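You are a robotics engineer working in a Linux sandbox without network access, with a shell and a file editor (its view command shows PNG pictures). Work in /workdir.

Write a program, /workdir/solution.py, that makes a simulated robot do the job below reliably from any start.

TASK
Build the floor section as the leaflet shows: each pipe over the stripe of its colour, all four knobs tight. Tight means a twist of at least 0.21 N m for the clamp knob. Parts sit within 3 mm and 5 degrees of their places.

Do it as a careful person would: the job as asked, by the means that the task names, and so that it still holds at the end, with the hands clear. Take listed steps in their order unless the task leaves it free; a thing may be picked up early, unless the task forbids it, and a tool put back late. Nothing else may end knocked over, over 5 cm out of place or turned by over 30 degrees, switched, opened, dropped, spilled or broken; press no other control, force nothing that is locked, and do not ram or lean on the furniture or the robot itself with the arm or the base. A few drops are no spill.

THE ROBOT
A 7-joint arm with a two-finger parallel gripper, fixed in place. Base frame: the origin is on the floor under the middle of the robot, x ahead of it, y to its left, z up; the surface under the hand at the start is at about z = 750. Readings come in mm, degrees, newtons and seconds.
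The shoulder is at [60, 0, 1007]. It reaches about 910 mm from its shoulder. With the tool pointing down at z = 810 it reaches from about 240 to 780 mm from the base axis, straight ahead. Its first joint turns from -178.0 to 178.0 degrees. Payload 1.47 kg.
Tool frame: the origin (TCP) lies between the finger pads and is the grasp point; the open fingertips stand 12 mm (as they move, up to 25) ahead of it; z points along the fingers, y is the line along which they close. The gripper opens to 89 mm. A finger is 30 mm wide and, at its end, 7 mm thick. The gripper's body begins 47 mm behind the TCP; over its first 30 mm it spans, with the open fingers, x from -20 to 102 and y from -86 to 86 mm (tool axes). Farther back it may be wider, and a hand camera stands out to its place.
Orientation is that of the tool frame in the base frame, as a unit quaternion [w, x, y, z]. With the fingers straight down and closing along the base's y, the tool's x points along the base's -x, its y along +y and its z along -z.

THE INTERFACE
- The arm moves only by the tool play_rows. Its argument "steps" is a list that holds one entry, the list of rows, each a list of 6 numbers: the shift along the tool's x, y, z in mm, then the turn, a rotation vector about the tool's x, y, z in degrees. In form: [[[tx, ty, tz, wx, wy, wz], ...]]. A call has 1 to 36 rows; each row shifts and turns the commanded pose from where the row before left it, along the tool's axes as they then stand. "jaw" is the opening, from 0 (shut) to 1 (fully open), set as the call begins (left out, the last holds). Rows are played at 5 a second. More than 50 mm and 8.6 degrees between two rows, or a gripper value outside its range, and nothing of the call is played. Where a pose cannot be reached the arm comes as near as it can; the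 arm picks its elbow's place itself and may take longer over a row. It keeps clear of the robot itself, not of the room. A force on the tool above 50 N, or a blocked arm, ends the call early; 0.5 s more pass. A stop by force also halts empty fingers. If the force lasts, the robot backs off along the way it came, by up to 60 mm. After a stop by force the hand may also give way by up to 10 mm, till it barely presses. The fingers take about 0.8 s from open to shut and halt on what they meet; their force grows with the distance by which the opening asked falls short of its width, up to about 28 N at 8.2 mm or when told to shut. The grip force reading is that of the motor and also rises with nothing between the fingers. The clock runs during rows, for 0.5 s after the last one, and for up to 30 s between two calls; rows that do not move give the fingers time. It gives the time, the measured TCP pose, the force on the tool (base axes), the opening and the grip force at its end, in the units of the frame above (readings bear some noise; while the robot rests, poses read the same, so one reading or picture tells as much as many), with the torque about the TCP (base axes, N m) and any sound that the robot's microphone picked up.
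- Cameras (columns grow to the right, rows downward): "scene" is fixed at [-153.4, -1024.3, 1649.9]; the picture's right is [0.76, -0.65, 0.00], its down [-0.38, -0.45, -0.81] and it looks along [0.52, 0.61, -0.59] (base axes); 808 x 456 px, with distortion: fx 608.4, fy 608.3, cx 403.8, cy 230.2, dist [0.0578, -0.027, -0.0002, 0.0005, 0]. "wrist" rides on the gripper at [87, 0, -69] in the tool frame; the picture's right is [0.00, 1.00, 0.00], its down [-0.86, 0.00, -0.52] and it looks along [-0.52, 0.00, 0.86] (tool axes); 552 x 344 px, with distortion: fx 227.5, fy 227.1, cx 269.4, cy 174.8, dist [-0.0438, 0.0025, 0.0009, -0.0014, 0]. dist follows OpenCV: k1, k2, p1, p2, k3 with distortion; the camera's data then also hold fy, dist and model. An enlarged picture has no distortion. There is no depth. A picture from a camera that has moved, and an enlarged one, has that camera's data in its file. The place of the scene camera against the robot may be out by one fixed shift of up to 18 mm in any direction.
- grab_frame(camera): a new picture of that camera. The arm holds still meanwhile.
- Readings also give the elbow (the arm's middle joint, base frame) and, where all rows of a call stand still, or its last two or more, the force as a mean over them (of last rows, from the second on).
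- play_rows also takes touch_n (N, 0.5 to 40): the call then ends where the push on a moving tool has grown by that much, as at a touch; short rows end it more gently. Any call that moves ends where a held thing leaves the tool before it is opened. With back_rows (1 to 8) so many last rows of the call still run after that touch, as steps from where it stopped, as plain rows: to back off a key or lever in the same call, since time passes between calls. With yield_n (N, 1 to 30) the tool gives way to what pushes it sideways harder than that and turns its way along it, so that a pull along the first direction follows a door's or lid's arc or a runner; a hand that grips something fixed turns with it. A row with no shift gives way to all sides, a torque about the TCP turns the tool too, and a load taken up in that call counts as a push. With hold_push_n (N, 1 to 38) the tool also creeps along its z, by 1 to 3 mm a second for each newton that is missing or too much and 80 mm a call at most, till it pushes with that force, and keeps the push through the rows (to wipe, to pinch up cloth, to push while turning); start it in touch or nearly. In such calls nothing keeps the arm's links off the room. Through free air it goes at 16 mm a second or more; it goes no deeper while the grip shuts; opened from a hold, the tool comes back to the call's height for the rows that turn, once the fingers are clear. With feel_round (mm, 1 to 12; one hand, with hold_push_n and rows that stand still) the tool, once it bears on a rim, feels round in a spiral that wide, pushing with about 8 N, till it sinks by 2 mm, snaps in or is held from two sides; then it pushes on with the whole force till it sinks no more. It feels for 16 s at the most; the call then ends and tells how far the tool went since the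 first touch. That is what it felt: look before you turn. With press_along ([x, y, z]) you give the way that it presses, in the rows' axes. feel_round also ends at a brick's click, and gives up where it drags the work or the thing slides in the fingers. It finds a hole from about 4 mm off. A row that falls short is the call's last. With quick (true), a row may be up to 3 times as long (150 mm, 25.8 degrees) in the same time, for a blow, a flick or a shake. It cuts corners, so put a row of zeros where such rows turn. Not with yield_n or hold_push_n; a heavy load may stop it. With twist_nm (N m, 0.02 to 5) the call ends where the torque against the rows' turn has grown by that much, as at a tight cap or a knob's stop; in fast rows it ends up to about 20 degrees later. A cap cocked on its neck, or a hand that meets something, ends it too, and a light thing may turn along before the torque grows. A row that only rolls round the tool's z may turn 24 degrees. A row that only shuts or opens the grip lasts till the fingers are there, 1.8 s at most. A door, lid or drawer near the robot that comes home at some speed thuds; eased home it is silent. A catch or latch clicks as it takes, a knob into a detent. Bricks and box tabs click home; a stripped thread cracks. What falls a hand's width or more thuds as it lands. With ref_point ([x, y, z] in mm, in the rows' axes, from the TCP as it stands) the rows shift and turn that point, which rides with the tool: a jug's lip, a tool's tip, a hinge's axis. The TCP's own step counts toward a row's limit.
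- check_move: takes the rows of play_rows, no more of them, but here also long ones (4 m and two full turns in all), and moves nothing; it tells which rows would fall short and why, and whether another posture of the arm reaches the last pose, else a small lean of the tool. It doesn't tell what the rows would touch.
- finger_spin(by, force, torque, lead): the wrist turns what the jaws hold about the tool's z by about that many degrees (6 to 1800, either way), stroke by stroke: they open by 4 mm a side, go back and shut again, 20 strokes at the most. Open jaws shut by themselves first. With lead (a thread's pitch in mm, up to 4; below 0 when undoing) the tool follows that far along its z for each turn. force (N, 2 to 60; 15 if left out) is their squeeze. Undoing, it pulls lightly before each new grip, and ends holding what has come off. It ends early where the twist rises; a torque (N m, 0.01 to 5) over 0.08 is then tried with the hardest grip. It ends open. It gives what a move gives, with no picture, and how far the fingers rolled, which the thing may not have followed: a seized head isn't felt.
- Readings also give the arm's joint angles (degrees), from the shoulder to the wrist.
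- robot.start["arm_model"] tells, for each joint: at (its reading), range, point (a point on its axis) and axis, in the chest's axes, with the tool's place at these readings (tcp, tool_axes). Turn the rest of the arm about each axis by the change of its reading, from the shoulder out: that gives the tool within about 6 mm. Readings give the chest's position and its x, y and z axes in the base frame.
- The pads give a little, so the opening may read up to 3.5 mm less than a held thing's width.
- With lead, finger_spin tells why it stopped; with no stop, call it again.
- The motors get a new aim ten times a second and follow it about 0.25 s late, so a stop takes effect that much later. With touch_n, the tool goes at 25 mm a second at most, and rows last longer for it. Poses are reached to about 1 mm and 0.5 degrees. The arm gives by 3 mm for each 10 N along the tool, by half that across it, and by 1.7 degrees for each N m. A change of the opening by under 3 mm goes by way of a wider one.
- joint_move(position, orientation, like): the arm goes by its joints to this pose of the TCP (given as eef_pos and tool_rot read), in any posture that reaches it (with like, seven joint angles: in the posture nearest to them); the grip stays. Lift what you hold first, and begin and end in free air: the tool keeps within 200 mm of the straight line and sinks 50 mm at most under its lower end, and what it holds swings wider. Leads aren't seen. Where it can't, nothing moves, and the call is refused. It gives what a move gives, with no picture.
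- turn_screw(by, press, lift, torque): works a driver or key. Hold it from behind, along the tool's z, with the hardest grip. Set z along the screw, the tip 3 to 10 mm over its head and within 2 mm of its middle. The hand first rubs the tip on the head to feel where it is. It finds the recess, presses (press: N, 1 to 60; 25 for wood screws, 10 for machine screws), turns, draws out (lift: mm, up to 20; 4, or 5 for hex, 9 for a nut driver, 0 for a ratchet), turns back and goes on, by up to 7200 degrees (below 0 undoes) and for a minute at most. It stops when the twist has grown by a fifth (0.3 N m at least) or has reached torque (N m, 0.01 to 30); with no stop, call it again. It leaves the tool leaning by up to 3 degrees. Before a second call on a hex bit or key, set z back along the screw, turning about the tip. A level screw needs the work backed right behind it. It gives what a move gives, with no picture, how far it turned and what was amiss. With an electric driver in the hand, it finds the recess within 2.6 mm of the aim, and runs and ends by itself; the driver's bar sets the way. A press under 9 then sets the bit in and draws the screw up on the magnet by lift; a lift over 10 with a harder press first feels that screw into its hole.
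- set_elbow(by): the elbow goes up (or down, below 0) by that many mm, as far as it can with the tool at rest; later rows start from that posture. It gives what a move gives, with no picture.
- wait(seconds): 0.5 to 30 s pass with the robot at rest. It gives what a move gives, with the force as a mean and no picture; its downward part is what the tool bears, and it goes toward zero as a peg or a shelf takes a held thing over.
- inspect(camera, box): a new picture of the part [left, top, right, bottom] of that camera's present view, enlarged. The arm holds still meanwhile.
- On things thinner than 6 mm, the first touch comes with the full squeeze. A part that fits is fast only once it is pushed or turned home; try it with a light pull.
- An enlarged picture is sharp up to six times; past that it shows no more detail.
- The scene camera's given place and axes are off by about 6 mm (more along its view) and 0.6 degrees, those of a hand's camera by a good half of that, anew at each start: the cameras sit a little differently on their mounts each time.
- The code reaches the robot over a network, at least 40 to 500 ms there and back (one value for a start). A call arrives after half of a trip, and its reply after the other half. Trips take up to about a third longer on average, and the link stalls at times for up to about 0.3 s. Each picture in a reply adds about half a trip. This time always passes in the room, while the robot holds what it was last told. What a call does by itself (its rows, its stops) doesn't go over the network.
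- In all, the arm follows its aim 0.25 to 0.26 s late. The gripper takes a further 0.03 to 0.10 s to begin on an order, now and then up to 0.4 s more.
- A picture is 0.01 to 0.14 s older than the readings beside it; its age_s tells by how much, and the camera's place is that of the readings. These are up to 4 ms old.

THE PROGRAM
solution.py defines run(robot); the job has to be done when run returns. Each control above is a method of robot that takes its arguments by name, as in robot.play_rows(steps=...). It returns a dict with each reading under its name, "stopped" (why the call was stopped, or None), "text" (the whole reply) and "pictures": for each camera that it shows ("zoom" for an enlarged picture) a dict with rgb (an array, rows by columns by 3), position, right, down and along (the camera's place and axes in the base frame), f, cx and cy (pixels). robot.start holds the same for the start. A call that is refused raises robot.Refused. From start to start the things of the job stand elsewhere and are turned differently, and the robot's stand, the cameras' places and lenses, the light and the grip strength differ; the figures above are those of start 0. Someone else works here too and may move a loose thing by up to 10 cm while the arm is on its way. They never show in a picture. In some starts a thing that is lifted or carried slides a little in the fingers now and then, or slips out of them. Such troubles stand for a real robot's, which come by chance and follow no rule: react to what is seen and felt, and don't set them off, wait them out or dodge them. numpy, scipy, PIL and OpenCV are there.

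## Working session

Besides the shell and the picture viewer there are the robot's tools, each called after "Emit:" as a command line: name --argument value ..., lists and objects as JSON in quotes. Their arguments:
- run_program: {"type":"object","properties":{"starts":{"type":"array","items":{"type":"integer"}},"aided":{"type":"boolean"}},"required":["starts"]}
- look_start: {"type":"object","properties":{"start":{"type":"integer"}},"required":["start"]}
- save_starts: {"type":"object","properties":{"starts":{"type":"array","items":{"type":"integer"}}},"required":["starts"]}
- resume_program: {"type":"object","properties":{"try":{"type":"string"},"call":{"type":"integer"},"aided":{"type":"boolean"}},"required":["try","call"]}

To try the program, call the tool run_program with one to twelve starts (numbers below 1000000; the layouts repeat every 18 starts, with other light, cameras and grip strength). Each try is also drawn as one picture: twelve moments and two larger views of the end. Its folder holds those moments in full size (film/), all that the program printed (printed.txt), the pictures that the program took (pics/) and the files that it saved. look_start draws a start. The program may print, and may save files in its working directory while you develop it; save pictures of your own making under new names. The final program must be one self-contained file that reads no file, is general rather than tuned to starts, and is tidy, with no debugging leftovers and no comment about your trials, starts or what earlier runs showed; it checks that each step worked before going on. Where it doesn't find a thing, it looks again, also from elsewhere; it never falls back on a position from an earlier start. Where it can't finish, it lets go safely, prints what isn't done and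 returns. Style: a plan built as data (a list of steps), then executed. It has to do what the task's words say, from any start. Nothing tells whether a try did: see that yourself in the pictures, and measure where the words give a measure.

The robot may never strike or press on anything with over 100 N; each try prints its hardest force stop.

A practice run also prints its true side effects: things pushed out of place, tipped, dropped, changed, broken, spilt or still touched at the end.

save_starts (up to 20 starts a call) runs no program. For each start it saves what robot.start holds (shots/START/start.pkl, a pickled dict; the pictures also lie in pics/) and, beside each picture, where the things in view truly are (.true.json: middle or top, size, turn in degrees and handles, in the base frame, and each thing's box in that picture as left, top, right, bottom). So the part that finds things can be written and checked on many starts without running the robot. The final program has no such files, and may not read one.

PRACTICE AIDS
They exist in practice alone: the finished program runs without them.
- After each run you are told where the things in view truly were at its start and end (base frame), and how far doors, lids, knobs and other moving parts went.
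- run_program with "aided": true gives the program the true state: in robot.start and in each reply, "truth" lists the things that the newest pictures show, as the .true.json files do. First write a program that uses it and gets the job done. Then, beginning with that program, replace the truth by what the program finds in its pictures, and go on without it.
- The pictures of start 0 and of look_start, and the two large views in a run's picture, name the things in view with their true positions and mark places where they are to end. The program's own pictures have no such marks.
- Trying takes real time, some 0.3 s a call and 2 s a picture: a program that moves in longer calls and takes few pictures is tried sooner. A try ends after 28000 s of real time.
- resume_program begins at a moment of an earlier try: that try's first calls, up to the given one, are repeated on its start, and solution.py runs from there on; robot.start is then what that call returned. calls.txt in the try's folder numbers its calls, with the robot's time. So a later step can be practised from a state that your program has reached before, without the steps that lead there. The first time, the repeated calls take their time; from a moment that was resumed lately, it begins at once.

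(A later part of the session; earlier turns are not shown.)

```bash
cd /workdir && cat src/40_scene.py
```

```text
# ----------------------------------------------------------------------------- what is known of the table

PLAY = 2.0  # how far from its place a part is accepted


class Scene:
    def __init__(self, shoulder):
        self.base = None      # the pose of the base's top face
        self.floor = TABLE
        self.table_colour = None
        self.palette = None
        self.table_outline = None  # the lines round a convex area that is surely table
        self.leaflet = []     # boxes
        self.fixtures = []    # boxes
        self.taken = []       # boxes round spots that were seen not to be bare
        self.loose = []       # parts
        self.built = {}       # for each step that is done its part, with the pose in the base's axes
        self.refuted = []     # parts that a closer look or a grip did not bear out
        self.missed = []      # tool poses at which a grip failed
        self.column = [Box(frame(shoulder), (-68, -68, -300), (68, 68, -70)),
                       Box(frame(shoulder), (-75, -100, -70), (75, 100, 70))]

    def set_leaflet(self, pose, margin):
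        """The leaflet leans back on its stand; the pose is that of its lower edge."""
        wide = 210 + margin
        self.leaflet = [Box(pose @ frame(rotation=turn([0, 30, 0])), (-margin, -wide, 0), (60, wide, 300 + margin)),
                        Box(pose, (70, -wide, 0), (400, wide, 120)), Box(pose, (150, -wide, 0), (400, wide, 265))]

    def base_box(self):
        return Box(self.base, (-150, -95, -BASE_THICKNESS), (150, 95, 0))

    def things(self, *without):
        """All that is known to stand on the table, as pairs of a material and a box."""
        found = [("leaflet", box) for box in self.leaflet] + [("fixture", box) for box in self.fixtures]
        found += [(part.kind, part.box()) for part in self.loose if part not in without]
        return found + self.section_things()

    def section_things(self):
        found = [("base", self.base_box())] + [(y, Box(self.base, (-100, y - 6, -1), (100, y + 6, 0.1))) for y in STRIPE_ROWS]
        found += [("stud", Box(self.base, (x - r, y - r, 0), (x + r, y + r, top)))
                  for x, y in STUDS for r, top in ((4, STUD_HEIGHT), (7, 7))]
        return found + [(part.kind, part.kind.box(self.base @ part.pose)) for part in self.built.values()]

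    def section(self):
        """Boxes round the base, its studs and what is built on it."""
        return [box for _, box in self.section_things()]

    def section_look(self):
        return Look(BASE.lines + [line.placed(part.pose) for part in self.built.values() if not part.kind.look.either
                                  for line in part.kind.look.lines])

    def levels(self, kind):
        """The heights at which a part of that kind is apt to lie flat."""
        return [self.floor] + [self.base[2, 3]] * (max(kind.size) < 100)

    def level_under(self, point):
        on_base = (np.abs(apply(inverse(self.base), point)[..., :2]) < [150, 95]).all(axis=-1)
        return np.where(on_base, self.base[2, 3], self.floor)

    def boxes(self, *without):
        return [box for _, box in self.things(*without)]

    def of_kind(self, kind):
        return [part for part in self.loose if part.kind is kind]

    def missing(self, kind):
        return KIT[kind] - sum(part.kind is kind for part in [*self.built.values(), *self.loose])

    def add_missing(self, views, chart, kinds=KIT):
        for kind in filter(self.missing, kinds):
            self.loose += Finder(views, self).find(kind, chart, self.missing(kind))

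    def review(self, views, chart):
        """Brings what is known of the chart's area up to date with the views."""
        known = [part for part in self.loose if chart.covers(part.pose)]
        fit = locate(views, self.section_look(), self.base, [6, 6, 0, 0, 0, 2], [1.5, 1.5, 1, 1, 1, 1], screens=self.boxes())
        if fit.support > 0.6 and fit.count > 300:
            self.base = fit.pose
        for part in known:
            fit = Finder(views, self, part).refit(part)
            if fit.count > 40 and fit.support < 0.7:
                self.loose.remove(part)
            elif fit.count > 40:
                part.pose = fit.pose
        self.add_missing(views, chart)
        if chart.covers(self.base) and not any(map(self.missing, KIT)):
            self.review_built(views)
            self.add_missing(views, chart)

    def review_built(self, views):
        """Pipes and guards can be knocked out of their seats; those count as loose again, and so do the guards on such a pipe."""
        for step in [step for step in self.built if step.kind in (RED_PIPE, BLUE_PIPE, GUARD)]:
            part = self.built.pop(step)
            fit = self.seat_fit(step, views)
            if fit.count < 100 or (fit.support > 0.45 and self.in_place(step, fit.pose, 1.5 * PLAY)):
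                self.built[step] = part
        if any(map(self.missing, (RED_PIPE, BLUE_PIPE))):
            self.loose += [Part(GUARD, self.base @ self.built.pop(step).pose) for step in list(self.built) if step.kind is GUARD]

    def seat_fit(self, step, views, *without):
        swing, stride = {KNOB: (30, 4), DOWEL: (0, 1)}.get(step.kind, (3, 1))
        return locate(views, step.kind.look.anywhere(), self.base @ step.seat, [6, 6, 0, 0, 0, swing], [0.75, 0.75, 1, 1, 1, stride],
                      screens=self.boxes(*without))

    def in_place(self, step, pose, play):
        seat = self.base @ step.seat
        askew = 0 if step.kind.round else abs(wrap(yaw_of(pose) - yaw_of(seat), 180))
        return apart(pose, seat) < play and askew < 1.5 * play and abs(pose[2, 3] - seat[2, 3]) < 3 and pose[2, 2] > 0.995

    def free_spots(self, part, chain, rest, room, most=8):
        """Poses on the table near the part, turned as `rest` but for their yaw, with about so much room all round."""
        boxes = self.boxes(part) + self.taken + self.column + [Box(self.base, (-190, -115, -30), (190, 115, 0))]
        half = np.divide(part.kind.size, 2)
        outline = apply(rest, shell(-half, half, 20))
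        places = [np.array([x, y, self.floor - outline[:, 2].min()]) for x in range(200, 800, 20) for y in range(-600, 700, 20)]
        places = sorted((place for place in places if 280 < chain.radius(place) < 660),
                        key=lambda place: length(place - part.pose[:3, 3]))
        yaws = [0] if part.kind.round and abs(rest[2, 2]) > 0.9 else range(0, 180, 15)
        spots = []
        for gap in (room, room * 0.7, room * 0.5):
            for place in np.array(places)[clearance(np.array(places), boxes, gap) >= gap]:
                for pose in (level(place, yaw) for yaw in yaws):
                    points = apply(pose, outline)
                    if (not any(apart(pose, spot) < 50 and abs(wrap(yaw_of(pose) - yaw_of(spot), 180)) < 40 for spot in spots)
                            and apart(pose, part.pose) > 20 and self.on_table(points).all()
                            and clearance(points, boxes, gap).min() >= gap):
                        spots.append(pose)
                if len(spots) >= most:
                    return spots
        return spots

    def on_table(self, points):
        """Which of the points are surely over the table."""
        return (points[..., :2] @ self.table_outline[:, :2].T + self.table_outline[:, 2] < 0).all(axis=-1)


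# ----------------------------------------------------------------------------- planning grips and ways

TILTS = (0, 10, -10, 20, -20, 30, -30, 40, 50, 60)
RELEASE = 6  # the fingers let go by opening this much wider than the part


@dataclass
class Grip:
    pose: np.ndarray  # of the tool, in the part's axes
    roll: np.ndarray  # the turn of that pose round a pipe while it is taken
    width: float
    opening: float
    cost: float

    def on(self, part_pose):
        return part_pose @ self.roll @ self.pose


@dataclass
class Move:
    part: Part
    grip: Grip
    target: np.ndarray
    cost: float


def way_out(pose):
    """The steepest way up that keeps to the plane of the pads."""
    return unit(UP - pose[:3, 1] * pose[2, 1])


def grips(part, scene):
    """All the ways to take hold of the part from above, as it rests."""
    kind, axes = part.kind, part.pose[:3, :3]
    rising = int(np.abs(axes[2]).argmax())
    up, height, fallen = np.eye(3)[rising] * np.sign(axes[2, rising]), kind.size[rising], axes[2, 2] < 0.7
    depth, lengthwise = (max(kind.depth, 20), kind.ends or kind.offsets) if fallen else (kind.depth, kind.offsets)
    if kind.round and rising == 2:
        sides = [(turn([0, 0, yaw])[:, 0], kind.size[0], (0,)) for yaw in range(0, 360, 15)]
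    else:
        sides = [(np.eye(3)[along] * sign, kind.size[across], lengthwise if kind.size[along] == max(kind.size) else (0, 9, -9))
                 for along, across in itertools.permutations({0, 1, 2} - {rising}) if kind.size[across] <= 80
                 for sign in (1, -1)]
    sunk = min(depth * 0.4, height / 2) if height > 16 else height / 2  # the middle of the touch, under the top
    under = scene.level_under(part.pose[:3, 3]) + 1
    for (along, width, offsets), tilt, spare, roll in itertools.product(sides, TILTS, (14, 7), kind.rolls):
        rotation = np.c_[along, np.cross(along, up), -up] @ turn([0, tilt, 0])
        tips = np.vstack([corners(*block) for block in finger_blocks(width)[:4]])
        for rank, offset in enumerate(offsets):
            touch = along * offset + up * (height / 2 - sunk)
            pose = frame(touch - rotation[:, 2] * (tip_length(width) - depth + sunk), rotation)
            pose = shifted(pose, up * np.clip(under - apply(part.pose @ pose, tips)[:, 2].min(), 0, 20))
            cost = max(tilt, -1.5 * tilt) / 10 + (tilt != 0) + rank + (14 - spare) / 5 + 3 * (width > 60) + abs(roll) / 12
            cost += 6 * sum(abs((part.pose @ pose)[:3, 1] @ missed[:3, 1]) > 0.9 and apart(part.pose @ pose, missed) < 15
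                            for missed in scene.missed)
            yield Grip(pose, frame(rotation=turn([roll, 0, 0])), width, min(width + spare, FULL_OPENING), cost)


class Planner:
    """Finds grips, viewpoints and ways that the arm reaches and that keep clear of what is known."""

    def __init__(self, chain, scene):
        self.chain, self.scene = chain, scene
        self.load = np.zeros((0, 3))  # points on the part in the hand, in tool axes

    def raised(self, pose):
        """The pose, lifted till hand and load pass over what is under them and round about."""
        scene = self.scene
        points = apply(pose, np.vstack([self.load, HAND_CORNERS]))
        tall = [part.box() for part in scene.loose if part.box().high[2] > scene.floor + 70]
        if scene.base is not None:
            tall.append(Box(scene.base, (-160, -95, 0), (160, 95, STUD_HEIGHT + 3)))
        needed = np.full(len(points), scene.floor + 85)
        for box in tall:
            beside = np.linalg.norm(np.maximum(np.maximum(box.low - points, points - box.high)[:, :2], 0), axis=1)
            needed = np.maximum(needed, box.high[2] + 22 - np.maximum(beside - 35, 0))
        return shifted(pose, UP * max(0.0, (needed - points[:, 2]).max()))

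    def arm_is_clear(self, joints):
        elbow, wrist = self.chain.forward(joints)[1][3:5]
        return clearance(np.linspace(elbow, wrist, 8), self.scene.leaflet, 70).min() >= 70

    def strain(self, pose, opening, boxes):
        """The cost of coming down to the pose: infinite if it is out of reach or the hand would touch anything."""
        tips, rest = (apply(pose, points) for points in hand_points(opening))
        if tips[:, 2].min() < self.scene.floor - 0.5 or rest[:, 2].min() < self.scene.floor + 6:
            return math.inf
        tip_gap, gap = 6.0, 12.0
        for back, rise in ((0, 0), (20, 0), (20, 25), (20, 70)):
            shift = way_out(pose) * back + UP * rise
            tip_gap, gap = clearance(tips + shift, boxes, tip_gap).min(), clearance(rest + shift, boxes, gap).min()
            if tip_gap < 0.5 or gap < 3.5:
                return math.inf
        joints = self.chain.solve(pose)
        if joints is None or not self.arm_is_clear(joints) or self.chain.solve(self.raised(pose), joints) is None:
            return math.inf
        return (joints[6] / 110) ** 2 + (6 - tip_gap) / 3 + (12 - gap) / 4

    def cover(self, part, without=None):
        """A part that would be lifted along with this one, or None."""
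        scene = self.scene
        bars = [Part(bar.kind, scene.base @ bar.pose) for bar in scene.built.values() if bar.kind.size[0] >= 300]
        return next((other for other in scene.loose + bars if other not in (part, without) and part.lies_under(other.box())), None)

    def best_move(self, part, targets, drop=0.0, straight=False, without=None):
        """The best grip that takes the part to one of the targets, or None. `straight`: the hand ends upright."""
        boxes = self.scene.boxes(part, without) + self.scene.column
        if self.cover(part, without) or not len(targets):
            return None
        best, known, targets = None, {}, np.array(targets)
        for grip in sorted(grips(part, self.scene), key=lambda grip: grip.cost):
            if best and grip.cost >= best.cost - 1:
                break
            ends = targets @ grip.pose + np.outer(np.eye(4)[2], np.eye(4)[3]) * drop
            fit = np.flatnonzero((-ends[:, 2, 2] > (0.999 if straight else 0.45)) & (np.abs(ends[:, 2, 1]) < 0.6))
            cost = grip.cost + self.strain(grip.on(part.pose), grip.opening, boxes + [part.box(-3)]) if len(fit) else math.inf
            for i in fit if cost < (best.cost if best else math.inf) else ():
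                key = (np.round(ends[i], 2) + 0.0).tobytes()
                if key not in known:
                    known[key] = self.strain(ends[i], grip.width + RELEASE, boxes) + 4 * abs(ends[i, 2, 1])
                if cost + known[key] < (best.cost if best else math.inf):
                    best = Move(part, grip, targets[i], cost + known[key])
        return best

    def can_grip(self, part, boxes, most=math.inf):
        """Whether the boxes leave a grip on the part that costs no more than that."""
        return any(grip.cost + self.strain(grip.on(part.pose), grip.opening, boxes) < most
                   for grip in grips(part, self.scene) if grip.cost < most)

    def way_round(self, part):
        """A move to a free spot: upright, or else to a rest from which the next move rights it."""
        kind, scene = part.kind, self.scene
        upright = [spot @ turn_by for spot in scene.free_spots(part, self.chain, AS_IT_IS, 45) for turn_by in kind.turns()]
        move = self.best_move(part, upright)
        if move or part.upright() or not self.can_grip(part, scene.boxes(part)):
            return move
        as_now = frame(rotation=flattened(part.pose)[:3, :3])
        for rest in [turned(kind.stopover), as_now] if kind.stopover else [as_now]:
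            for spot in scene.free_spots(part, self.chain, rest, 100, 12):
                targets = [spot @ turned([0, 0, yaw]) @ rest @ turn_by for turn_by in ([AS_IT_IS] if rest is as_now else kind.turns())
                           for yaw in range(0, 360, 90 if kind.round else 180)]
                move = self.best_move(part, targets)
                if not move:
                    break
                if rest is as_now or self.best_move(Part(kind, move.target), upright, without=part):
                    return move
        return None

    def blocker(self, part):
        """A loose part that lies on this one, or but for which it could be gripped; or None."""
        scene = self.scene
        if self.cover(part) in scene.loose:
            return self.cover(part)
        others = sorted(scene.loose, key=lambda other: other.box().distance(part.box().corners).min())
        return next((other for other in others[:5] if other is not part and self.can_grip(part, scene.boxes(part, other))), None)

    def air(self, pose):
        """How far hand and load are from the tall things."""
        points = apply(pose, np.vstack([self.load, hand_points(0)[0][::5], *hand_points(60)]))
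        return clearance(points, self.scene.leaflet + self.scene.column).min()

    def viewpoint(self, target, distance, heading, aslant=0):
        """A pose from which the camera looks down on the target, `aslant` degrees off the vertical; or None."""
        bearing = self.chain.bearing(target)
        options = itertools.product((heading, bearing, bearing - 50, bearing + 50), range(-24, 49, 8), (19, 8, 30), (1, 0.8))

        def cost(option):
            way, tilt, slant, share = option
            return (abs(wrap(way - heading)) / 50 + abs(slant - tilt - aslant) / 12 + abs(tilt) / 16
                    + abs(slant - 19) / 5 + 10 * (1 - share))

        for way, tilt, slant, share in sorted(options, key=cost):
            rotation = pointing(way, tilt)
            ray = rotation @ turn([0, -slant, 0])[:, 2]
            pose = self.raised(frame(target - ray * distance * share - rotation @ CAMERA, rotation))
            joints = self.chain.solve(pose) if self.air(pose) > 20 else None
            if joints is not None and abs(joints[6]) < 160 and self.arm_is_clear(joints):
                return pose
        return None

    def route(self, start, goal):
        """Rows from one raised pose to another, swinging round the robot and, if need be, drawing in on the way."""
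        first, last = self.chain.polar(start), self.chain.polar(goal)
        gap = min(15, self.air(start) - 2, self.air(goal) - 2)
        ahead = self.chain.bearing(self.scene.leaflet[0].pose[:3, 3]) if self.scene.leaflet else 0
        for aside, (inner, outer) in itertools.product((0, 8, 16), ((0, 999), (0, 660), (300, 560), (340, 460), (340, 380))):
            wide = [end + np.eye(6)[1] * aside * np.sign(end[1] - ahead) * (end[0] > outer) for end in (first, last)]
            stops = [first, wide[0], *(np.r_[np.clip(end[0], inner, outer), end[1:]] for end in wide), wide[1], last]
            path, joints = [start], None
            for a, b in zip(stops, stops[1:]):
                change = b - a
                way = length([change[0], math.radians(change[1]) * max(a[0], b[0]), change[2]])
                count = math.ceil(max(way / 44, (abs(change[1] + change[3]) + length(change[4:])) / 7.5) - 1e-6)
                for i in range(1, count + 1):
                    path += between(path[-1], self.raised(self.chain.from_polar(a + change * i / count)), 49, 8.4)
            for pose in path[1:-1]:
                joints = self.chain.solve(pose, joints)
                if joints is None or self.air(pose) < gap or not self.arm_is_clear(joints):
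                    break
            else:
                return path[1:]
        raise Trouble("there is no clear way for the hand")
```

```bash
cd /workdir && cat src/50_rig.py
```

```text
# ----------------------------------------------------------------------------- moving and looking

class Rig:
    """The arm with its camera and with what it holds."""

    def __init__(self, robot):
        self.robot, self.arm = robot, Arm(robot)
        self.scene = Scene(self.arm.chain.shoulder)
        self.planner = Planner(self.arm.chain, self.scene)
        picture = robot.start["pictures"]["wrist"]
        self.frame_size = np.array(picture["rgb"].shape[1::-1])
        self.mount_error = np.zeros(6)
        self.mount = frame(CAMERA, self.arm.pose[:3, :3].T @ camera_axes(picture))
        self.focal, self.centre = picture["f"], np.array([picture["cx"], picture["cy"]])
        self.held = None  # a part, with its pose in the tool's axes

    def hold(self, part):
        self.held = part
        half = np.divide(part.kind.size, 2) if part else None
        self.planner.load = apply(part.pose, shell(-half, half, 20)) if part else np.zeros((0, 3))

    def free_move(self, rows, opening=None):
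        if rows and not self.arm.play(rows, opening):
            raise Trouble(self.arm.stopped)
        if self.held and self.arm.opening < 3:
            raise Trouble("the fingers are empty")

    def rise(self):
        """Straight up to where the hand may travel."""
        arm = self.arm
        if self.planner.raised(arm.aim)[2, 3] > arm.aim[2, 3] + 1:
            way = UP if self.held else way_out(arm.aim)
            loose, clear = shifted(arm.aim, way * 6), shifted(arm.aim, way * 20)
            self.free_move(between(arm.aim, loose, 3) + [clear] + between(clear, self.planner.raised(clear), 30))
        if not arm.aim_known or abs(arm.joints[2]) > 25:
            arm.jump(arm.aim)

    def travel(self, goal, opening=None):
        """To the raised pose above the goal, where the hand comes to rest."""
        self.rise()
        goal = self.planner.raised(goal)
        self.free_move(self.planner.route(self.arm.aim, goal) + [goal] * 2, opening)

    def lower(self, goal, guarded, force=4.0):
        """Down to the goal, feeling for a touch over the last `guarded` mm. Tells how far above it a touch came, or 0."""
        arm = self.arm
        gate = shifted(goal, way_out(goal) * np.clip(arm.aim[2, 3] - goal[2, 3], 0, min(guarded, 20)))
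        above = frame([*gate[:2, 3], min(arm.aim[2, 3], goal[2, 3] + guarded)], goal[:3, :3])
        if arm.aim[2, 3] > above[2, 3] + 1:
            self.free_move(between(arm.aim, above, 25))
        rows = [pose for a, b in ((arm.aim, above), (above, gate), (gate, goal)) for pose in between(a, b, 4, 1)]
        if not arm.play(rows, touch_n=force) and "force on the tool" not in arm.stopped:
            raise Trouble(arm.stopped)
        return arm.pose[2, 3] - goal[2, 3] if arm.stopped else 0.0

    def press(self, z, force):
        """Straight down to the height z or to a touch, slowly at first."""
        arm = self.arm
        end = frame([*arm.aim[:2, 3], z], arm.aim[:3, :3])
        slow = shifted(arm.aim, -UP * min(7.5, arm.aim[2, 3] - z))
        if not arm.play(between(arm.aim, slow, 1.5) + between(slow, end, 3), touch_n=force) and "force on the tool" not in arm.stopped:
            raise Trouble(arm.stopped)

    def shoot(self, points, bare=True):
        """An enlarged picture of the points; with `bare`, the fingers and their load are blanked out."""
        seen = apply(inverse(self.arm.pose @ self.mount), points)
        spots = np.clip(seen[:, :2] / np.maximum(seen[:, 2:], 1) * self.focal + self.centre, 0, self.frame_size)
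        low, high = spots.min(axis=0) - 4, spots.max(axis=0) + 4
        size = self.frame_size * np.clip(((high - low) / self.frame_size).max(), 1 / 6, 1)
        corner = np.clip((low + high - size) / 2, 0, self.frame_size - size)
        reply = self.robot.inspect(camera="wrist", box=[int(value) for value in (*corner, *(corner + size))])
        picture = reply["pictures"]["zoom"]
        tool = frame(self.arm.pose[:3, 3], camera_axes(picture) @ self.mount[:3, :3].T)
        view = View(dict(picture, position=apply(tool, CAMERA)), self.mount_error)  # in the frame of the arm's readings
        view.tool = tool
        if bare:
            for low, high in finger_blocks(self.arm.opening):
                view.blank(apply(view.tool, corners(np.subtract(low, 1.5), np.add(high, 1.5))))
            if self.held:
                view.blank(apply(view.tool, self.held.box(3).corners))
        return view

    def look(self, points, distance, heading=None, aslant=0):
        """Goes where the camera sees the points from that distance and takes a picture; None if it can't."""
        middle = (points.min(axis=0) + points.max(axis=0)) / 2
        heading = self.arm.chain.bearing(middle) if heading is None else heading
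        pose = self.planner.viewpoint(middle, distance, heading, aslant)
        if pose is None:
            return None
        self.travel(pose)
        return self.shoot(points)

    def look_over(self, place, distance, headings, aslant=0):
        """Wide views round a place, from these sides."""
        views, patch = [], ring(distance * 0.44, np.clip(place[2], self.scene.floor + 15, self.scene.floor + 60), place[:2])
        for heading in headings:
            try:
                views.append(self.look(patch, distance, heading, aslant))
            except Trouble as trouble:
                print(f"a view is left out: {trouble}")
        return [view for view in views if view]

    def look_round(self, place, distance):
        """Views of a place from straight above and from four sides."""
        bearing, side = self.arm.chain.bearing(place), 1 if self.arm.chain.polar(self.arm.aim)[3] < 0 else -1
        views = self.look_over(place, distance, bearing - side * np.array([140, 55]), 22)
        views += self.look_over(place, distance, [bearing])
        return views + self.look_over(place, distance, bearing + side * np.array([55, 140]), 22)


# ----------------------------------------------------------------------------- the survey

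def viewing_distance(kind):
    return max(200, 1.2 * kind.size[0] + 20)


def calibrate(views, base):
    """The error of the camera's mount and the pose of the base that fit all the views which show the base."""
    fits = [(view, locate([view], BASE, base, [14, 14, 0, 0, 0, 2], [1.5, 1.5, 1, 1, 1, 1], freedom=[9, 9, 9, 0, 0, 3]))
            for view in views]
    fits = [(view, fit.pose) for view, fit in fits if fit.count > 150 and fit.support > 0.7]
    if len(fits) < 3:
        raise Trouble("too few views show the base")
    error = np.zeros(6)

    def errors(values, traces):
        for view in views:
            view.correct(values[:6])
        pose = nudged(base, np.r_[values[6:8], 0, 0, 0, values[8]])
        return np.concatenate([misfit(view, pose, traced) + values[9] for (view, _), traced in zip(fits, traces)]
                              + [values[:3] / 3, values[3:6] / 0.35])

    for reach in (1.5, 1, 1):
        traces = [trace(view, BASE, pose, reach) for view, pose in fits]
        values = least_squares(errors, np.r_[error, np.zeros(4)], args=(traces,), loss="soft_l1", f_scale=0.5).x
        if np.median(np.abs(errors(values, traces))) > 0.5:
            raise Trouble("the views of the base do not agree")
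        error, base = values[:6], nudged(base, np.r_[values[6:8], 0, 0, 0, values[8]])
        fits = [(view, base) for view, _ in fits]
    return error, base


class Surveyor:
    """Finds the base, the leaflet and the loose parts."""

    def __init__(self, rig):
        self.rig, self.scene = rig, rig.scene
        self.rounds = 0

    def begin(self):
        rig, arm, scene = self.rig, self.rig.arm, self.scene
        rig.free_move(between(arm.aim, frame([*arm.aim[:2, 3], TABLE + 350], arm.aim[:3, :3]), 45))
        arm.jump(frame([400, 20, TABLE + 365], pointing(0, 12)))
        views = [self.find_base()]
        self.find_leaflet()
        views += rig.look_over(scene.base[:3, 3] - 11 * UP, 260, arm.chain.bearing(scene.base[:3, 3]) + np.array([115, -115, 0]))
        self.feel_base()
        self.calibrate_camera(views)
        views += self.table_views()
        self.calibrate_camera(views)
        self.take_stock(views)

    def find_base(self):
        top = TABLE + BASE_THICKNESS
        for place in np.array([(470, 20, top), (470, 200, top), (470, -200, top), (580, 0, top), (360, 0, top)]):
            for view in self.rig.look_over(place, 430, [0]):
                fits = [locate([view], STRIPES, pose, [5, 5, 0, 0, 0, 2], [1] * 6, freedom=[9, 9, 9, 0, 0, 3])
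                        for pose in Chart([view], place[:2] - 260, place[:2] + 260).matches(STRIPES, top, 360, 5)]
                best = max(fits, key=lambda fit: fit.support * (fit.count > 220), default=None)
                if best and best.support > 0.7:
                    self.scene.base = level([*best.pose[:2, 3], top], yaw_of(best.pose))
                    return view
        raise Trouble("the base is not to be seen")

    def find_leaflet(self):
        """The leaflet stands behind the base; till it is seen, that whole strip is kept clear of."""
        scene = self.scene
        guess = level([scene.base[0, 3] + 150, scene.base[1, 3], TABLE])
        scene.set_leaflet(shifted(guess, [20, 0, 0]), 60)
        for distance in (400, 470):
            view = self.rig.look(apply(guess, LEAFLET.bodies[0] * [1, 1.4, 1]), distance, 0)
            fit = view and locate([view], LEAFLET, guess, [70, 110, 0, 0, 0, 16], [6, 6, 1, 1, 1, 2],
                                  freedom=[30, 30, 8, 0, 3, 10])
            if fit and fit.support > 0.35:
                scene.set_leaflet(level([*fit.pose[:2, 3], TABLE], yaw_of(fit.pose)), 6)
                return

    def feel_base(self):
        """Finds the height of the base, and so that of the table, by a touch."""
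        rig, scene = self.rig, self.scene
        bearing = rig.arm.chain.bearing(scene.base[:3, 3])
        touch = frame(scene.base[:3, 3] + UP * (tip_length(0) - 12), pointing(bearing + wrap(yaw_of(scene.base) - bearing, 90)))
        rig.travel(touch, 0)
        if not rig.lower(touch, 26, 3):
            raise Trouble("the base is not felt where it is seen")
        scene.base[2, 3] = rig.arm.pose[2, 3] - tip_length(0)
        scene.floor = scene.base[2, 3] - BASE_THICKNESS

    def calibrate_camera(self, views):
        self.rig.mount_error, self.scene.base = calibrate(views, self.scene.base)

    def table_views(self):
        """Looks over the whole table within reach, each time from somewhat different places."""
        scene, chain, middle = self.scene, self.rig.arm.chain, self.scene.base[1, 3]
        share, farther = [(0, 0), (0.5, 60), (-0.3, -50)][self.rounds % 3]
        self.rounds += 1
        views = []
        for radius, reach, count, heading in ((680, -54, 8, 0), (460, 62, 7, 0), (250, -60, 5, 100)):
            for bearing in np.linspace(reach, -reach, count) + share * 2 * reach / count + middle / 12:
                place = chain.from_polar([radius + farther, bearing, scene.floor, 0, 0, 0])[:3, 3]
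                if clearance(place[None], scene.leaflet)[0] > 20:
                    views += self.rig.look_over(place, 340, [bearing + heading])
        return views

    def table_chart(self, views, screens):
        middle = self.scene.base[1, 3]
        return Chart(views, (150, middle - 660), (880, middle + 680), screens)

    def take_stock(self, views):
        scene = self.scene
        chart = self.table_chart(views, scene.leaflet)
        colours = np.concatenate([view.colour(chart.cells(scene.floor)[::5, ::5]).reshape(-1, 3) for view in views])
        scene.table_colour = np.nanmedian(colours - colours.mean(axis=1, keepdims=True), axis=0)
        scene.add_missing(views, chart, [RED_PIPE, BLUE_PIPE])
        for blocks, lines in FIXTURES:
            scene.fixtures += Finder(views, scene).fixture(blocks, lines, self.table_chart(views, scene.boxes()))
        scene.add_missing(views, chart)
        self.confirm()
        scene.table_outline = ConvexHull(np.vstack([box.corners[:, :2] for box in scene.boxes()[len(scene.leaflet):]])).equations

    def look_again(self, place, distance):
        views = self.rig.look_round(place, distance)
        self.scene.review(views, Chart(views, place[:2] - 0.75 * distance, place[:2] + 0.75 * distance, self.scene.leaflet))

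    def confirm(self):
        """Finds anew, from closer by, the parts that have fallen over or were not seen clearly."""
        scene = self.scene
        for _ in range(6):
            part = next((part for part in scene.loose if not part.sure), None)
            if part is None:
                return
            scene.loose.remove(part)
            self.look_again(part.pose[:3, 3], min(viewing_distance(part.kind) + 20, 350))
            found = [other for other in scene.of_kind(part.kind) if apart(other.pose, part.pose) < 60]
            for other in found:
                other.sure = True
            scene.refuted += [] if found else [part]

    def search(self, place, distance=330):
        """Looks at all that lies round a place."""
        self.look_again(place, distance)
        self.confirm()

    def hunt(self, kind):
        """Looks for a part of that kind round the base and then all over the table."""
        scene = self.scene
        for x in (-90, 90):
            self.search(apply(scene.base, [x, 0, 0]), 280)
            if scene.of_kind(kind):
                return
        views = self.table_views()
        scene.review(views, self.table_chart(views, scene.leaflet))
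        self.confirm()

    def track_base(self):
        """Fits the base anew as seen from here. If it isn't where it was, it is sought round about (then False)."""
        scene = self.scene
        look, view = scene.section_look(), self.rig.shoot(scene.base_box().corners)
        fit = locate([view], look, scene.base, [4, 4, 0, 0, 0, 2], [1, 1, 1, 1, 1, 0.5], screens=scene.boxes())
        if fit.support < 0.45 or fit.count < 40:
            views = self.rig.look_over(scene.base[:3, 3], 400, [-70, 70])
            for spans, steps in (([120, 120, 0, 0, 0, 36], [5, 5, 1, 1, 1, 2]), ([4, 4, 0, 0, 0, 2], [1, 1, 1, 1, 1, 0.5])):
                fit = locate(views, look, scene.base, spans, steps, screens=scene.section())
                former, scene.base = scene.base, fit.pose
            if fit.support < 0.45:
                scene.base = former
                raise Trouble("the base is not to be made out")
            return False
        scene.base = fit.pose
        return True
```

```bash
cd /workdir && cat src/60_build.py
```

```text
# ----------------------------------------------------------------------------- building

ATTEMPTS = 12      # for each step
PITCH = 1.25       # of the studs' thread
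TIGHT = 0.32       # N m, with a margin over what the task asks
PECKS = [(0, 0), (1.1, 0), (-1.1, 0), (0, 1.1), (0, -1.1), (2.2, 0), (-2.2, 0)]  # along and across the pads
SLIDES = [(0, 0), (3, 0), (6, 0), (0, 4), (0, -4), (3, 4), (3, -4), (0, 9), (0, -9)]  # of a part in the fingers: down, round


def squared(pose, kind):
    """The pose of a part in the tool after the pads have centred it and turned it parallel to themselves."""
    rotation = pose[:3, :3]
    if not (kind.round and abs(rotation[1, 2]) < 0.3):
        across = rotation[:, np.abs(rotation[1]).argmax()]
        rotation = turn(np.degrees(np.cross(across * np.sign(across[1]), [0, 1, 0]))) @ rotation
    return frame(pose[:3, 3] * [1, 0, 1], rotation)


class Builder:
    """Carries out a plan. Each action of a step is a method, which raises Trouble where it goes wrong."""

    def __init__(self, robot):
        self.rig = Rig(robot)
        self.arm, self.scene, self.planner = self.rig.arm, self.rig.scene, self.rig.planner
        self.surveyor = Surveyor(self.rig)
        self.failures = (Trouble, robot.Refused)
        self.passed = set()  # the steps done that seat no part
        self.origin = None   # the pose that the held part was taken from

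    def undone(self, plan):
        return [step for step in plan if step not in self.scene.built and step not in self.passed]

    def execute(self, plan):
        """Works at the first step that is not done, for as long as there is one and it has attempts left."""
        attempts = collections.Counter()
        while self.undone(plan) and attempts[step := self.undone(plan)[0]] < ATTEMPTS:
            attempts[step] += 1
            try:
                getattr(self, step.action)(step)
            except self.failures as trouble:
                print(f"{step.action} {step.name}: {trouble}")
                self.recover(step)
            if step not in self.undone(plan):
                print(f"{step.action} {step.name}: done")

    # ---- choosing a part

    def fit(self, step):
        """Seats a part for the step, or else makes one move that must come before that."""
        scene, kind = self.scene, step.kind
        if not scene.of_kind(kind):
            self.surveyor.hunt(kind)
        parts = sorted(scene.of_kind(kind), key=lambda part: apart(part.pose, scene.base))
        if not parts:
            raise Trouble("no such part is to be seen")
        for part in parts:
            if scene.in_place(step, part.pose, PLAY):
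                scene.loose.remove(part)
                return self.check_seat(step)
        if self.make_room(step):
            return None
        near = Box(scene.base, (-170, -115, -30), (170, 115, 200))
        parts = [part for part in parts if near.distance(part.pose[:3, 3]) < 0] or parts
        seats, moves = [scene.base @ step.seat @ turn_by for turn_by in kind.turns()], []
        for part in parts:
            moves += filter(None, [self.planner.best_move(part, seats, kind.drop, kind is KNOB)])
            if moves and moves[-1].cost < 4:
                break
        return self.seat(step, min(moves, key=lambda move: move.cost)) if moves else self.shift(parts)

    def make_room(self, step):
        """Moves aside a part that would be hemmed in once this step is done. True if there was one."""
        scene, planner = self.scene, self.planner
        coming = step.kind.box(scene.base @ step.seat)
        for part in scene.loose:
            if (part.kind is not step.kind and coming.distance(part.box().corners).min() < 200
                    and not planner.can_grip(part, scene.section() + [coming], 6) and planner.can_grip(part, scene.section(), 6)):
                move = planner.way_round(part)
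                if move:
                    self.move_aside(move)
                    return True
        return False

    def shift(self, parts):
        """Sets one of the parts, or else one that is in their way, down on a free spot."""
        for part in itertools.chain(parts, filter(None, map(self.planner.blocker, parts))):
            move = self.planner.way_round(part)
            if move:
                return self.move_aside(move)
        self.doubt(parts[0], "the hand can't get at the part")

    def doubt(self, part, reason):
        """Gives up what is known of the part, looks for it anew and ends the attempt."""
        self.scene.loose.remove(part)
        self.scene.refuted.append(part)
        self.surveyor.search(part.pose[:3, 3])
        raise Trouble(reason)

    def move_aside(self, move):
        self.check_bare(move.part, move.target)
        self.take(move)
        self.set_down(move.target)

    def check_bare(self, part, spot):
        half = np.divide(part.kind.size, 2) + 10
        patch = apply(spot, shell(-half, half, 4)) * [1, 1, 0] + UP * self.scene.floor
        view = self.rig.look(patch, 1.3 * viewing_distance(part.kind))
        if view:
            patch = patch[~hidden(view.eye, patch, self.scene.boxes())]
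            if len(patch) and table_like(view.colour(patch) - view.brightness() - self.scene.table_colour) > 0.97:
                return
        self.scene.taken.append(part.kind.box(spot))
        raise Trouble("the spot chosen for a new grip is not bare")

    # ---- taking and letting go

    def aim_at(self, move):
        """The tool's pose for the grip, after a fresh look at the part; None if it isn't seen there."""
        part, pose = move.part, move.grip.on(move.part.pose)
        view = self.rig.look(part.box(8).corners, viewing_distance(part.kind), yaw_of(pose))
        if view is None:
            return pose
        fit = Finder([view], self.scene, part).refit(part)
        self.debug = fit
        if fit.count < 12:
            return pose
        if fit.support < 0.5:
            return None
        if part.kind.round and abs(part.pose[2, 2]) > 0.9:
            fit.pose[:3, :3] = part.pose[:3, :3]
        part.pose = fit.pose
        return move.grip.on(part.pose)

    def take(self, move):
        rig, arm, scene = self.rig, self.arm, self.scene
        part, grip, kind = move.part, move.grip, move.part.kind
        pose = self.aim_at(move)
        if pose is None:
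            self.doubt(part, "the part is not where it was seen before")
        rig.travel(pose, grip.opening)
        short = rig.lower(pose, max(kind.depth + 20, scene.floor + 95 - pose[2, 3]))
        if short > 3:
            scene.missed.append(pose)
            self.doubt(part, f"the hand touched something {short:.0f} mm above the grip")
        arm.grip(0)
        if abs(arm.opening - grip.width) > 3.5:
            scene.missed.append(pose)
            closed_at = arm.opening
            arm.grip(grip.opening)
            self.doubt(part, f"the fingers closed to {closed_at:.0f} mm, not to {grip.width:.0f}")
        scene.loose.remove(part)
        self.origin = part.pose
        rig.hold(Part(kind, squared(inverse(arm.pose) @ part.pose, kind)))
        rig.rise()

    def check_hold(self, beside=np.zeros((0, 3))):
        """Sees how the part sits in the fingers now. Gives the view, which also shows the points `beside`."""
        rig, held, kind = self.rig, self.rig.held, self.rig.held.kind
        points = apply(self.arm.pose, np.clip(held.box(8).corners, [-45, -60, -60], [105, 60, 60]))
        view = rig.shoot(np.vstack([points, beside]), bare=False)
        fingers = [Box(view.tool, np.subtract(low, 1), np.add(high, 1)) for low, high in finger_blocks(self.arm.opening)]
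        pose, axes = view.tool @ held.pose, view.tool[:3, :3]
        pads = apply(view.tool, [0, 0, tip_length(self.arm.opening) - kind.depth / 2])
        fits = [settle([view], kind.look.anywhere(), shifted(nudged(pose, np.eye(6)[4] * angle, axes, pads), -UP * sag),
                       [0.1, 0.2, 3, 0, 2, 0], 1.5, axes, fingers, pads) for sag, angle in SLIDES]
        fit = max(fits, key=lambda fit: fit.support + 0.12 * (fit is fits[0]))
        self.debug = (fits[0], fit, fit is not fits[0])
        if fit.support < 0.45:
            raise Trouble("the part is not to be made out in the fingers")
        rig.hold(Part(kind, inverse(view.tool) @ fit.pose))
        return view

    def let_go(self):
        self.arm.grip(min(self.arm.opening + 1 + RELEASE, FULL_OPENING))
        self.rig.hold(None)
        self.rig.rise()

    def set_down(self, spot):
        """Puts the held part down at the spot. Unless it stands upright there, it is looked at anew."""
        rig, held = self.rig, self.rig.held
        goal = spot @ inverse(held.pose)
        rig.travel(goal)
        short = rig.lower(shifted(goal, -3 * UP), 40, 2)
        placed = frame([*(self.arm.pose @ held.pose)[:2, 3], spot[2, 3]], spot[:3, :3])
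        self.scene.loose.append(Part(held.kind, placed, spot[2, 2] > 0.995 and short < 8))
        self.let_go()
        self.surveyor.confirm()

    def recover(self, step=None):
        """Gets the hand free and clear after a failed attempt, and looks for a part that it has lost."""
        rig, arm, lately = self.rig, self.arm, self.arm.lately
        for remedy in (self.put_back, self.put_down_here):
            try:
                if rig.held:
                    arm.play([arm.aim] * 3)
                if rig.held and arm.opening < 3:
                    self.find_lost(step, lately @ rig.held.pose)
                elif rig.held:
                    remedy()
                return rig.rise()
            except self.failures as trouble:
                print(f"while getting clear: {trouble}")
                lately = arm.lately
        return None

    def put_back(self):
        self.scene.missed.append(self.origin @ inverse(self.rig.held.pose))
        self.set_down(self.origin)

    def put_down_here(self):
        held = self.rig.held
        below = self.arm.aim[2, 3] - apply(self.arm.aim, np.vstack([self.planner.load, HAND_CORNERS]))[:, 2].min()
        self.rig.press(self.scene.floor + below, 2)
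        self.scene.loose.append(Part(held.kind, self.arm.pose @ held.pose, False))
        self.let_go()
        self.surveyor.confirm()

    def find_lost(self, step, pose):
        """Looks for the part that left the fingers at about that pose: in its seat, under the pose, where it was taken."""
        kind = self.rig.held.kind
        self.rig.hold(None)
        lost = self.scene.missing(kind)
        if step and step.kind is kind and kind is not KNOB and apart(pose, self.scene.base @ step.seat) < 15:
            return self.check_seat(step)
        for place in (pose[:3, 3] * [1, 1, 0], self.origin[:3, 3]):
            if self.scene.missing(kind) >= lost:
                self.surveyor.search(place)
        return None

    # ---- seating

    def seat(self, step, move):
        variant = inverse(self.scene.base) @ move.target
        self.take(move)
        self.insert(step, variant)
        if step.kind is not KNOB:
            self.let_go()
            self.check_seat(step)
        elif self.screw_down():
            self.scene.built[step] = Part(KNOB, step.seat)
        else:
            self.surveyor.search((self.scene.base @ step.seat)[:3, 3], 220)
            raise Trouble("the knob does not take on its thread")

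    def insert(self, step, variant):
        """Brings the held part over its seat and down into it."""
        rig, arm, scene, kind = self.rig, self.arm, self.scene, step.kind
        for _ in range(3):
            rig.travel(scene.base @ variant @ inverse(rig.held.pose))
            if not self.surveyor.track_base():
                continue
            seat, target = scene.base @ step.seat, scene.base @ variant
            view = self.check_hold()
            if kind is DOWEL:
                hover = shifted(target @ inverse(rig.held.pose), UP * (kind.entry + 20))
                rig.free_move(between(arm.aim, hover, 25) + [hover] * 2)
                view = self.check_hold(apply(seat, ring(12, 0)))
                hole = locate([view], HOLE, seat, [3, 3, 0, 0, 0, 0], [0.5] * 6, screens=[kind.box(view.tool @ rig.held.pose)])
                self.debug = (hole, seat)
                if hole.support > 0.6 and hole.count > 12:
                    target = shifted(target, hole.pose[:3, 3] - seat[:3, 3])
            if self.peck(target @ inverse(rig.held.pose), kind):
                return
        raise Trouble("it does not go in")

    def peck(self, goal, kind):
        """Presses the held part down at the goal and, where it is blocked, a little to each side. True once it is in."""
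        rig, arm = self.rig, self.arm
        hover, axes = shifted(goal, UP * (kind.entry + 4)), turn([0, 0, yaw_of(goal)])
        if rig.lower(hover, 12) > 2:
            return False
        for offset in PECKS:
            spot = shifted(hover, axes @ [*offset, 0])
            if any(offset):
                rig.free_move(between(arm.aim, frame([*arm.aim[:2, 3], hover[2, 3]], arm.aim[:3, :3]), 5))
            arm.home_in(spot)
            rig.press(goal[2, 3] + (kind is KNOB) * 5 - 2, 7)
            gap = arm.pose[2, 3] - goal[2, 3]
            if kind is not KNOB and 1.5 < gap < kind.entry - 1:
                rig.press(goal[2, 3] - 2, 9)
                gap = arm.pose[2, 3] - goal[2, 3]
            self.note(f"peck {offset} gap {gap:.1f}")
            if gap <= max(kind.drop + 1.3, 6):
                return True
        return False

    def note(self, text):
        pass

    def check_seat(self, step):
        """Looks at the part in the step's seat. If it is out of place it counts as loose again."""
        scene, kind = self.scene, step.kind
        part = Part(kind, scene.base @ step.seat)
        scene.loose.append(part)
        for heading in yaw_of(self.arm.aim) + np.array([0, 90, -90]):
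            view = self.rig.look(part.box(8).corners, viewing_distance(kind), heading)
            self.surveyor.track_base()
            fit = scene.seat_fit(step, [view] if view else [], part)
            if fit.support >= 0.6:
                break
        if fit.support < 0.6:
            self.doubt(part, "the part is not to be seen in its place")
        part.pose = fit.pose
        if not scene.in_place(step, fit.pose, PLAY * (2 if kind in (DOWEL, JOIST, BATTEN, KNOB) else 1)):
            raise Trouble(f"the part sits {apart(fit.pose, scene.base @ step.seat):.1f} mm from its place")
        scene.loose.remove(part)
        scene.built[step] = Part(kind, step.seat if kind.round else inverse(scene.base) @ fit.pose)

    # ---- the knobs and the last look

    def screw_down(self):
        """Spins the knob under the hand till it is tight. True if the twist rose to the torque."""
        self.rig.hold(None)
        for _ in range(5):
            self.arm.spin(by=1440, lead=PITCH, torque=TIGHT)
            tight = "torque asked for" in self.arm.text
            if tight:
                break
        self.rig.rise()
        return tight

    def tighten(self, step):
        """Tries a knob again, now that the whole section has settled under all four."""
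        rig, scene = self.rig, self.scene
        fitted = next(other for other in scene.built if other.name == step.name)
        knob = scene.built.pop(fitted)
        try:
            part = Part(KNOB, scene.base @ knob.pose)
            move = self.planner.best_move(part, [part.pose], straight=True)
            pose = move and self.aim_at(move)
        finally:
            scene.built[fitted] = knob
        if pose is None:
            self.surveyor.track_base()
            raise Trouble("the knob is not to be seen or reached")
        rig.travel(pose, move.grip.opening)
        if rig.lower(pose, 20) > 3:
            scene.missed.append(pose)
            raise Trouble("the hand touched something above the knob")
        self.arm.home_in(pose)
        self.arm.grip(0)
        if not self.screw_down():
            raise Trouble("the twist does not rise")
        self.passed.add(step)

    def inspect(self, step):
        """Looks the whole section over. What is out of its seat becomes a step to do again."""
        seated = len(self.scene.built)
        self.surveyor.search(self.scene.base[:3, 3] + 60 * UP)
        if len(self.scene.built) == seated:
            self.passed.add(step)


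def run(robot):
    builder, plan = Builder(robot), leaflet_plan()
    try:
        builder.surveyor.begin()
        builder.execute(plan)
        builder.recover()
        builder.arm.move(shifted(builder.arm.aim, 40 * UP))
    except builder.failures as trouble:
        print(trouble)
    undone = ", ".join(f"{step.action} {step.name}" for step in builder.undone(plan))
    print(f"Not done: {undone}" if undone else "The floor section is built.")
```

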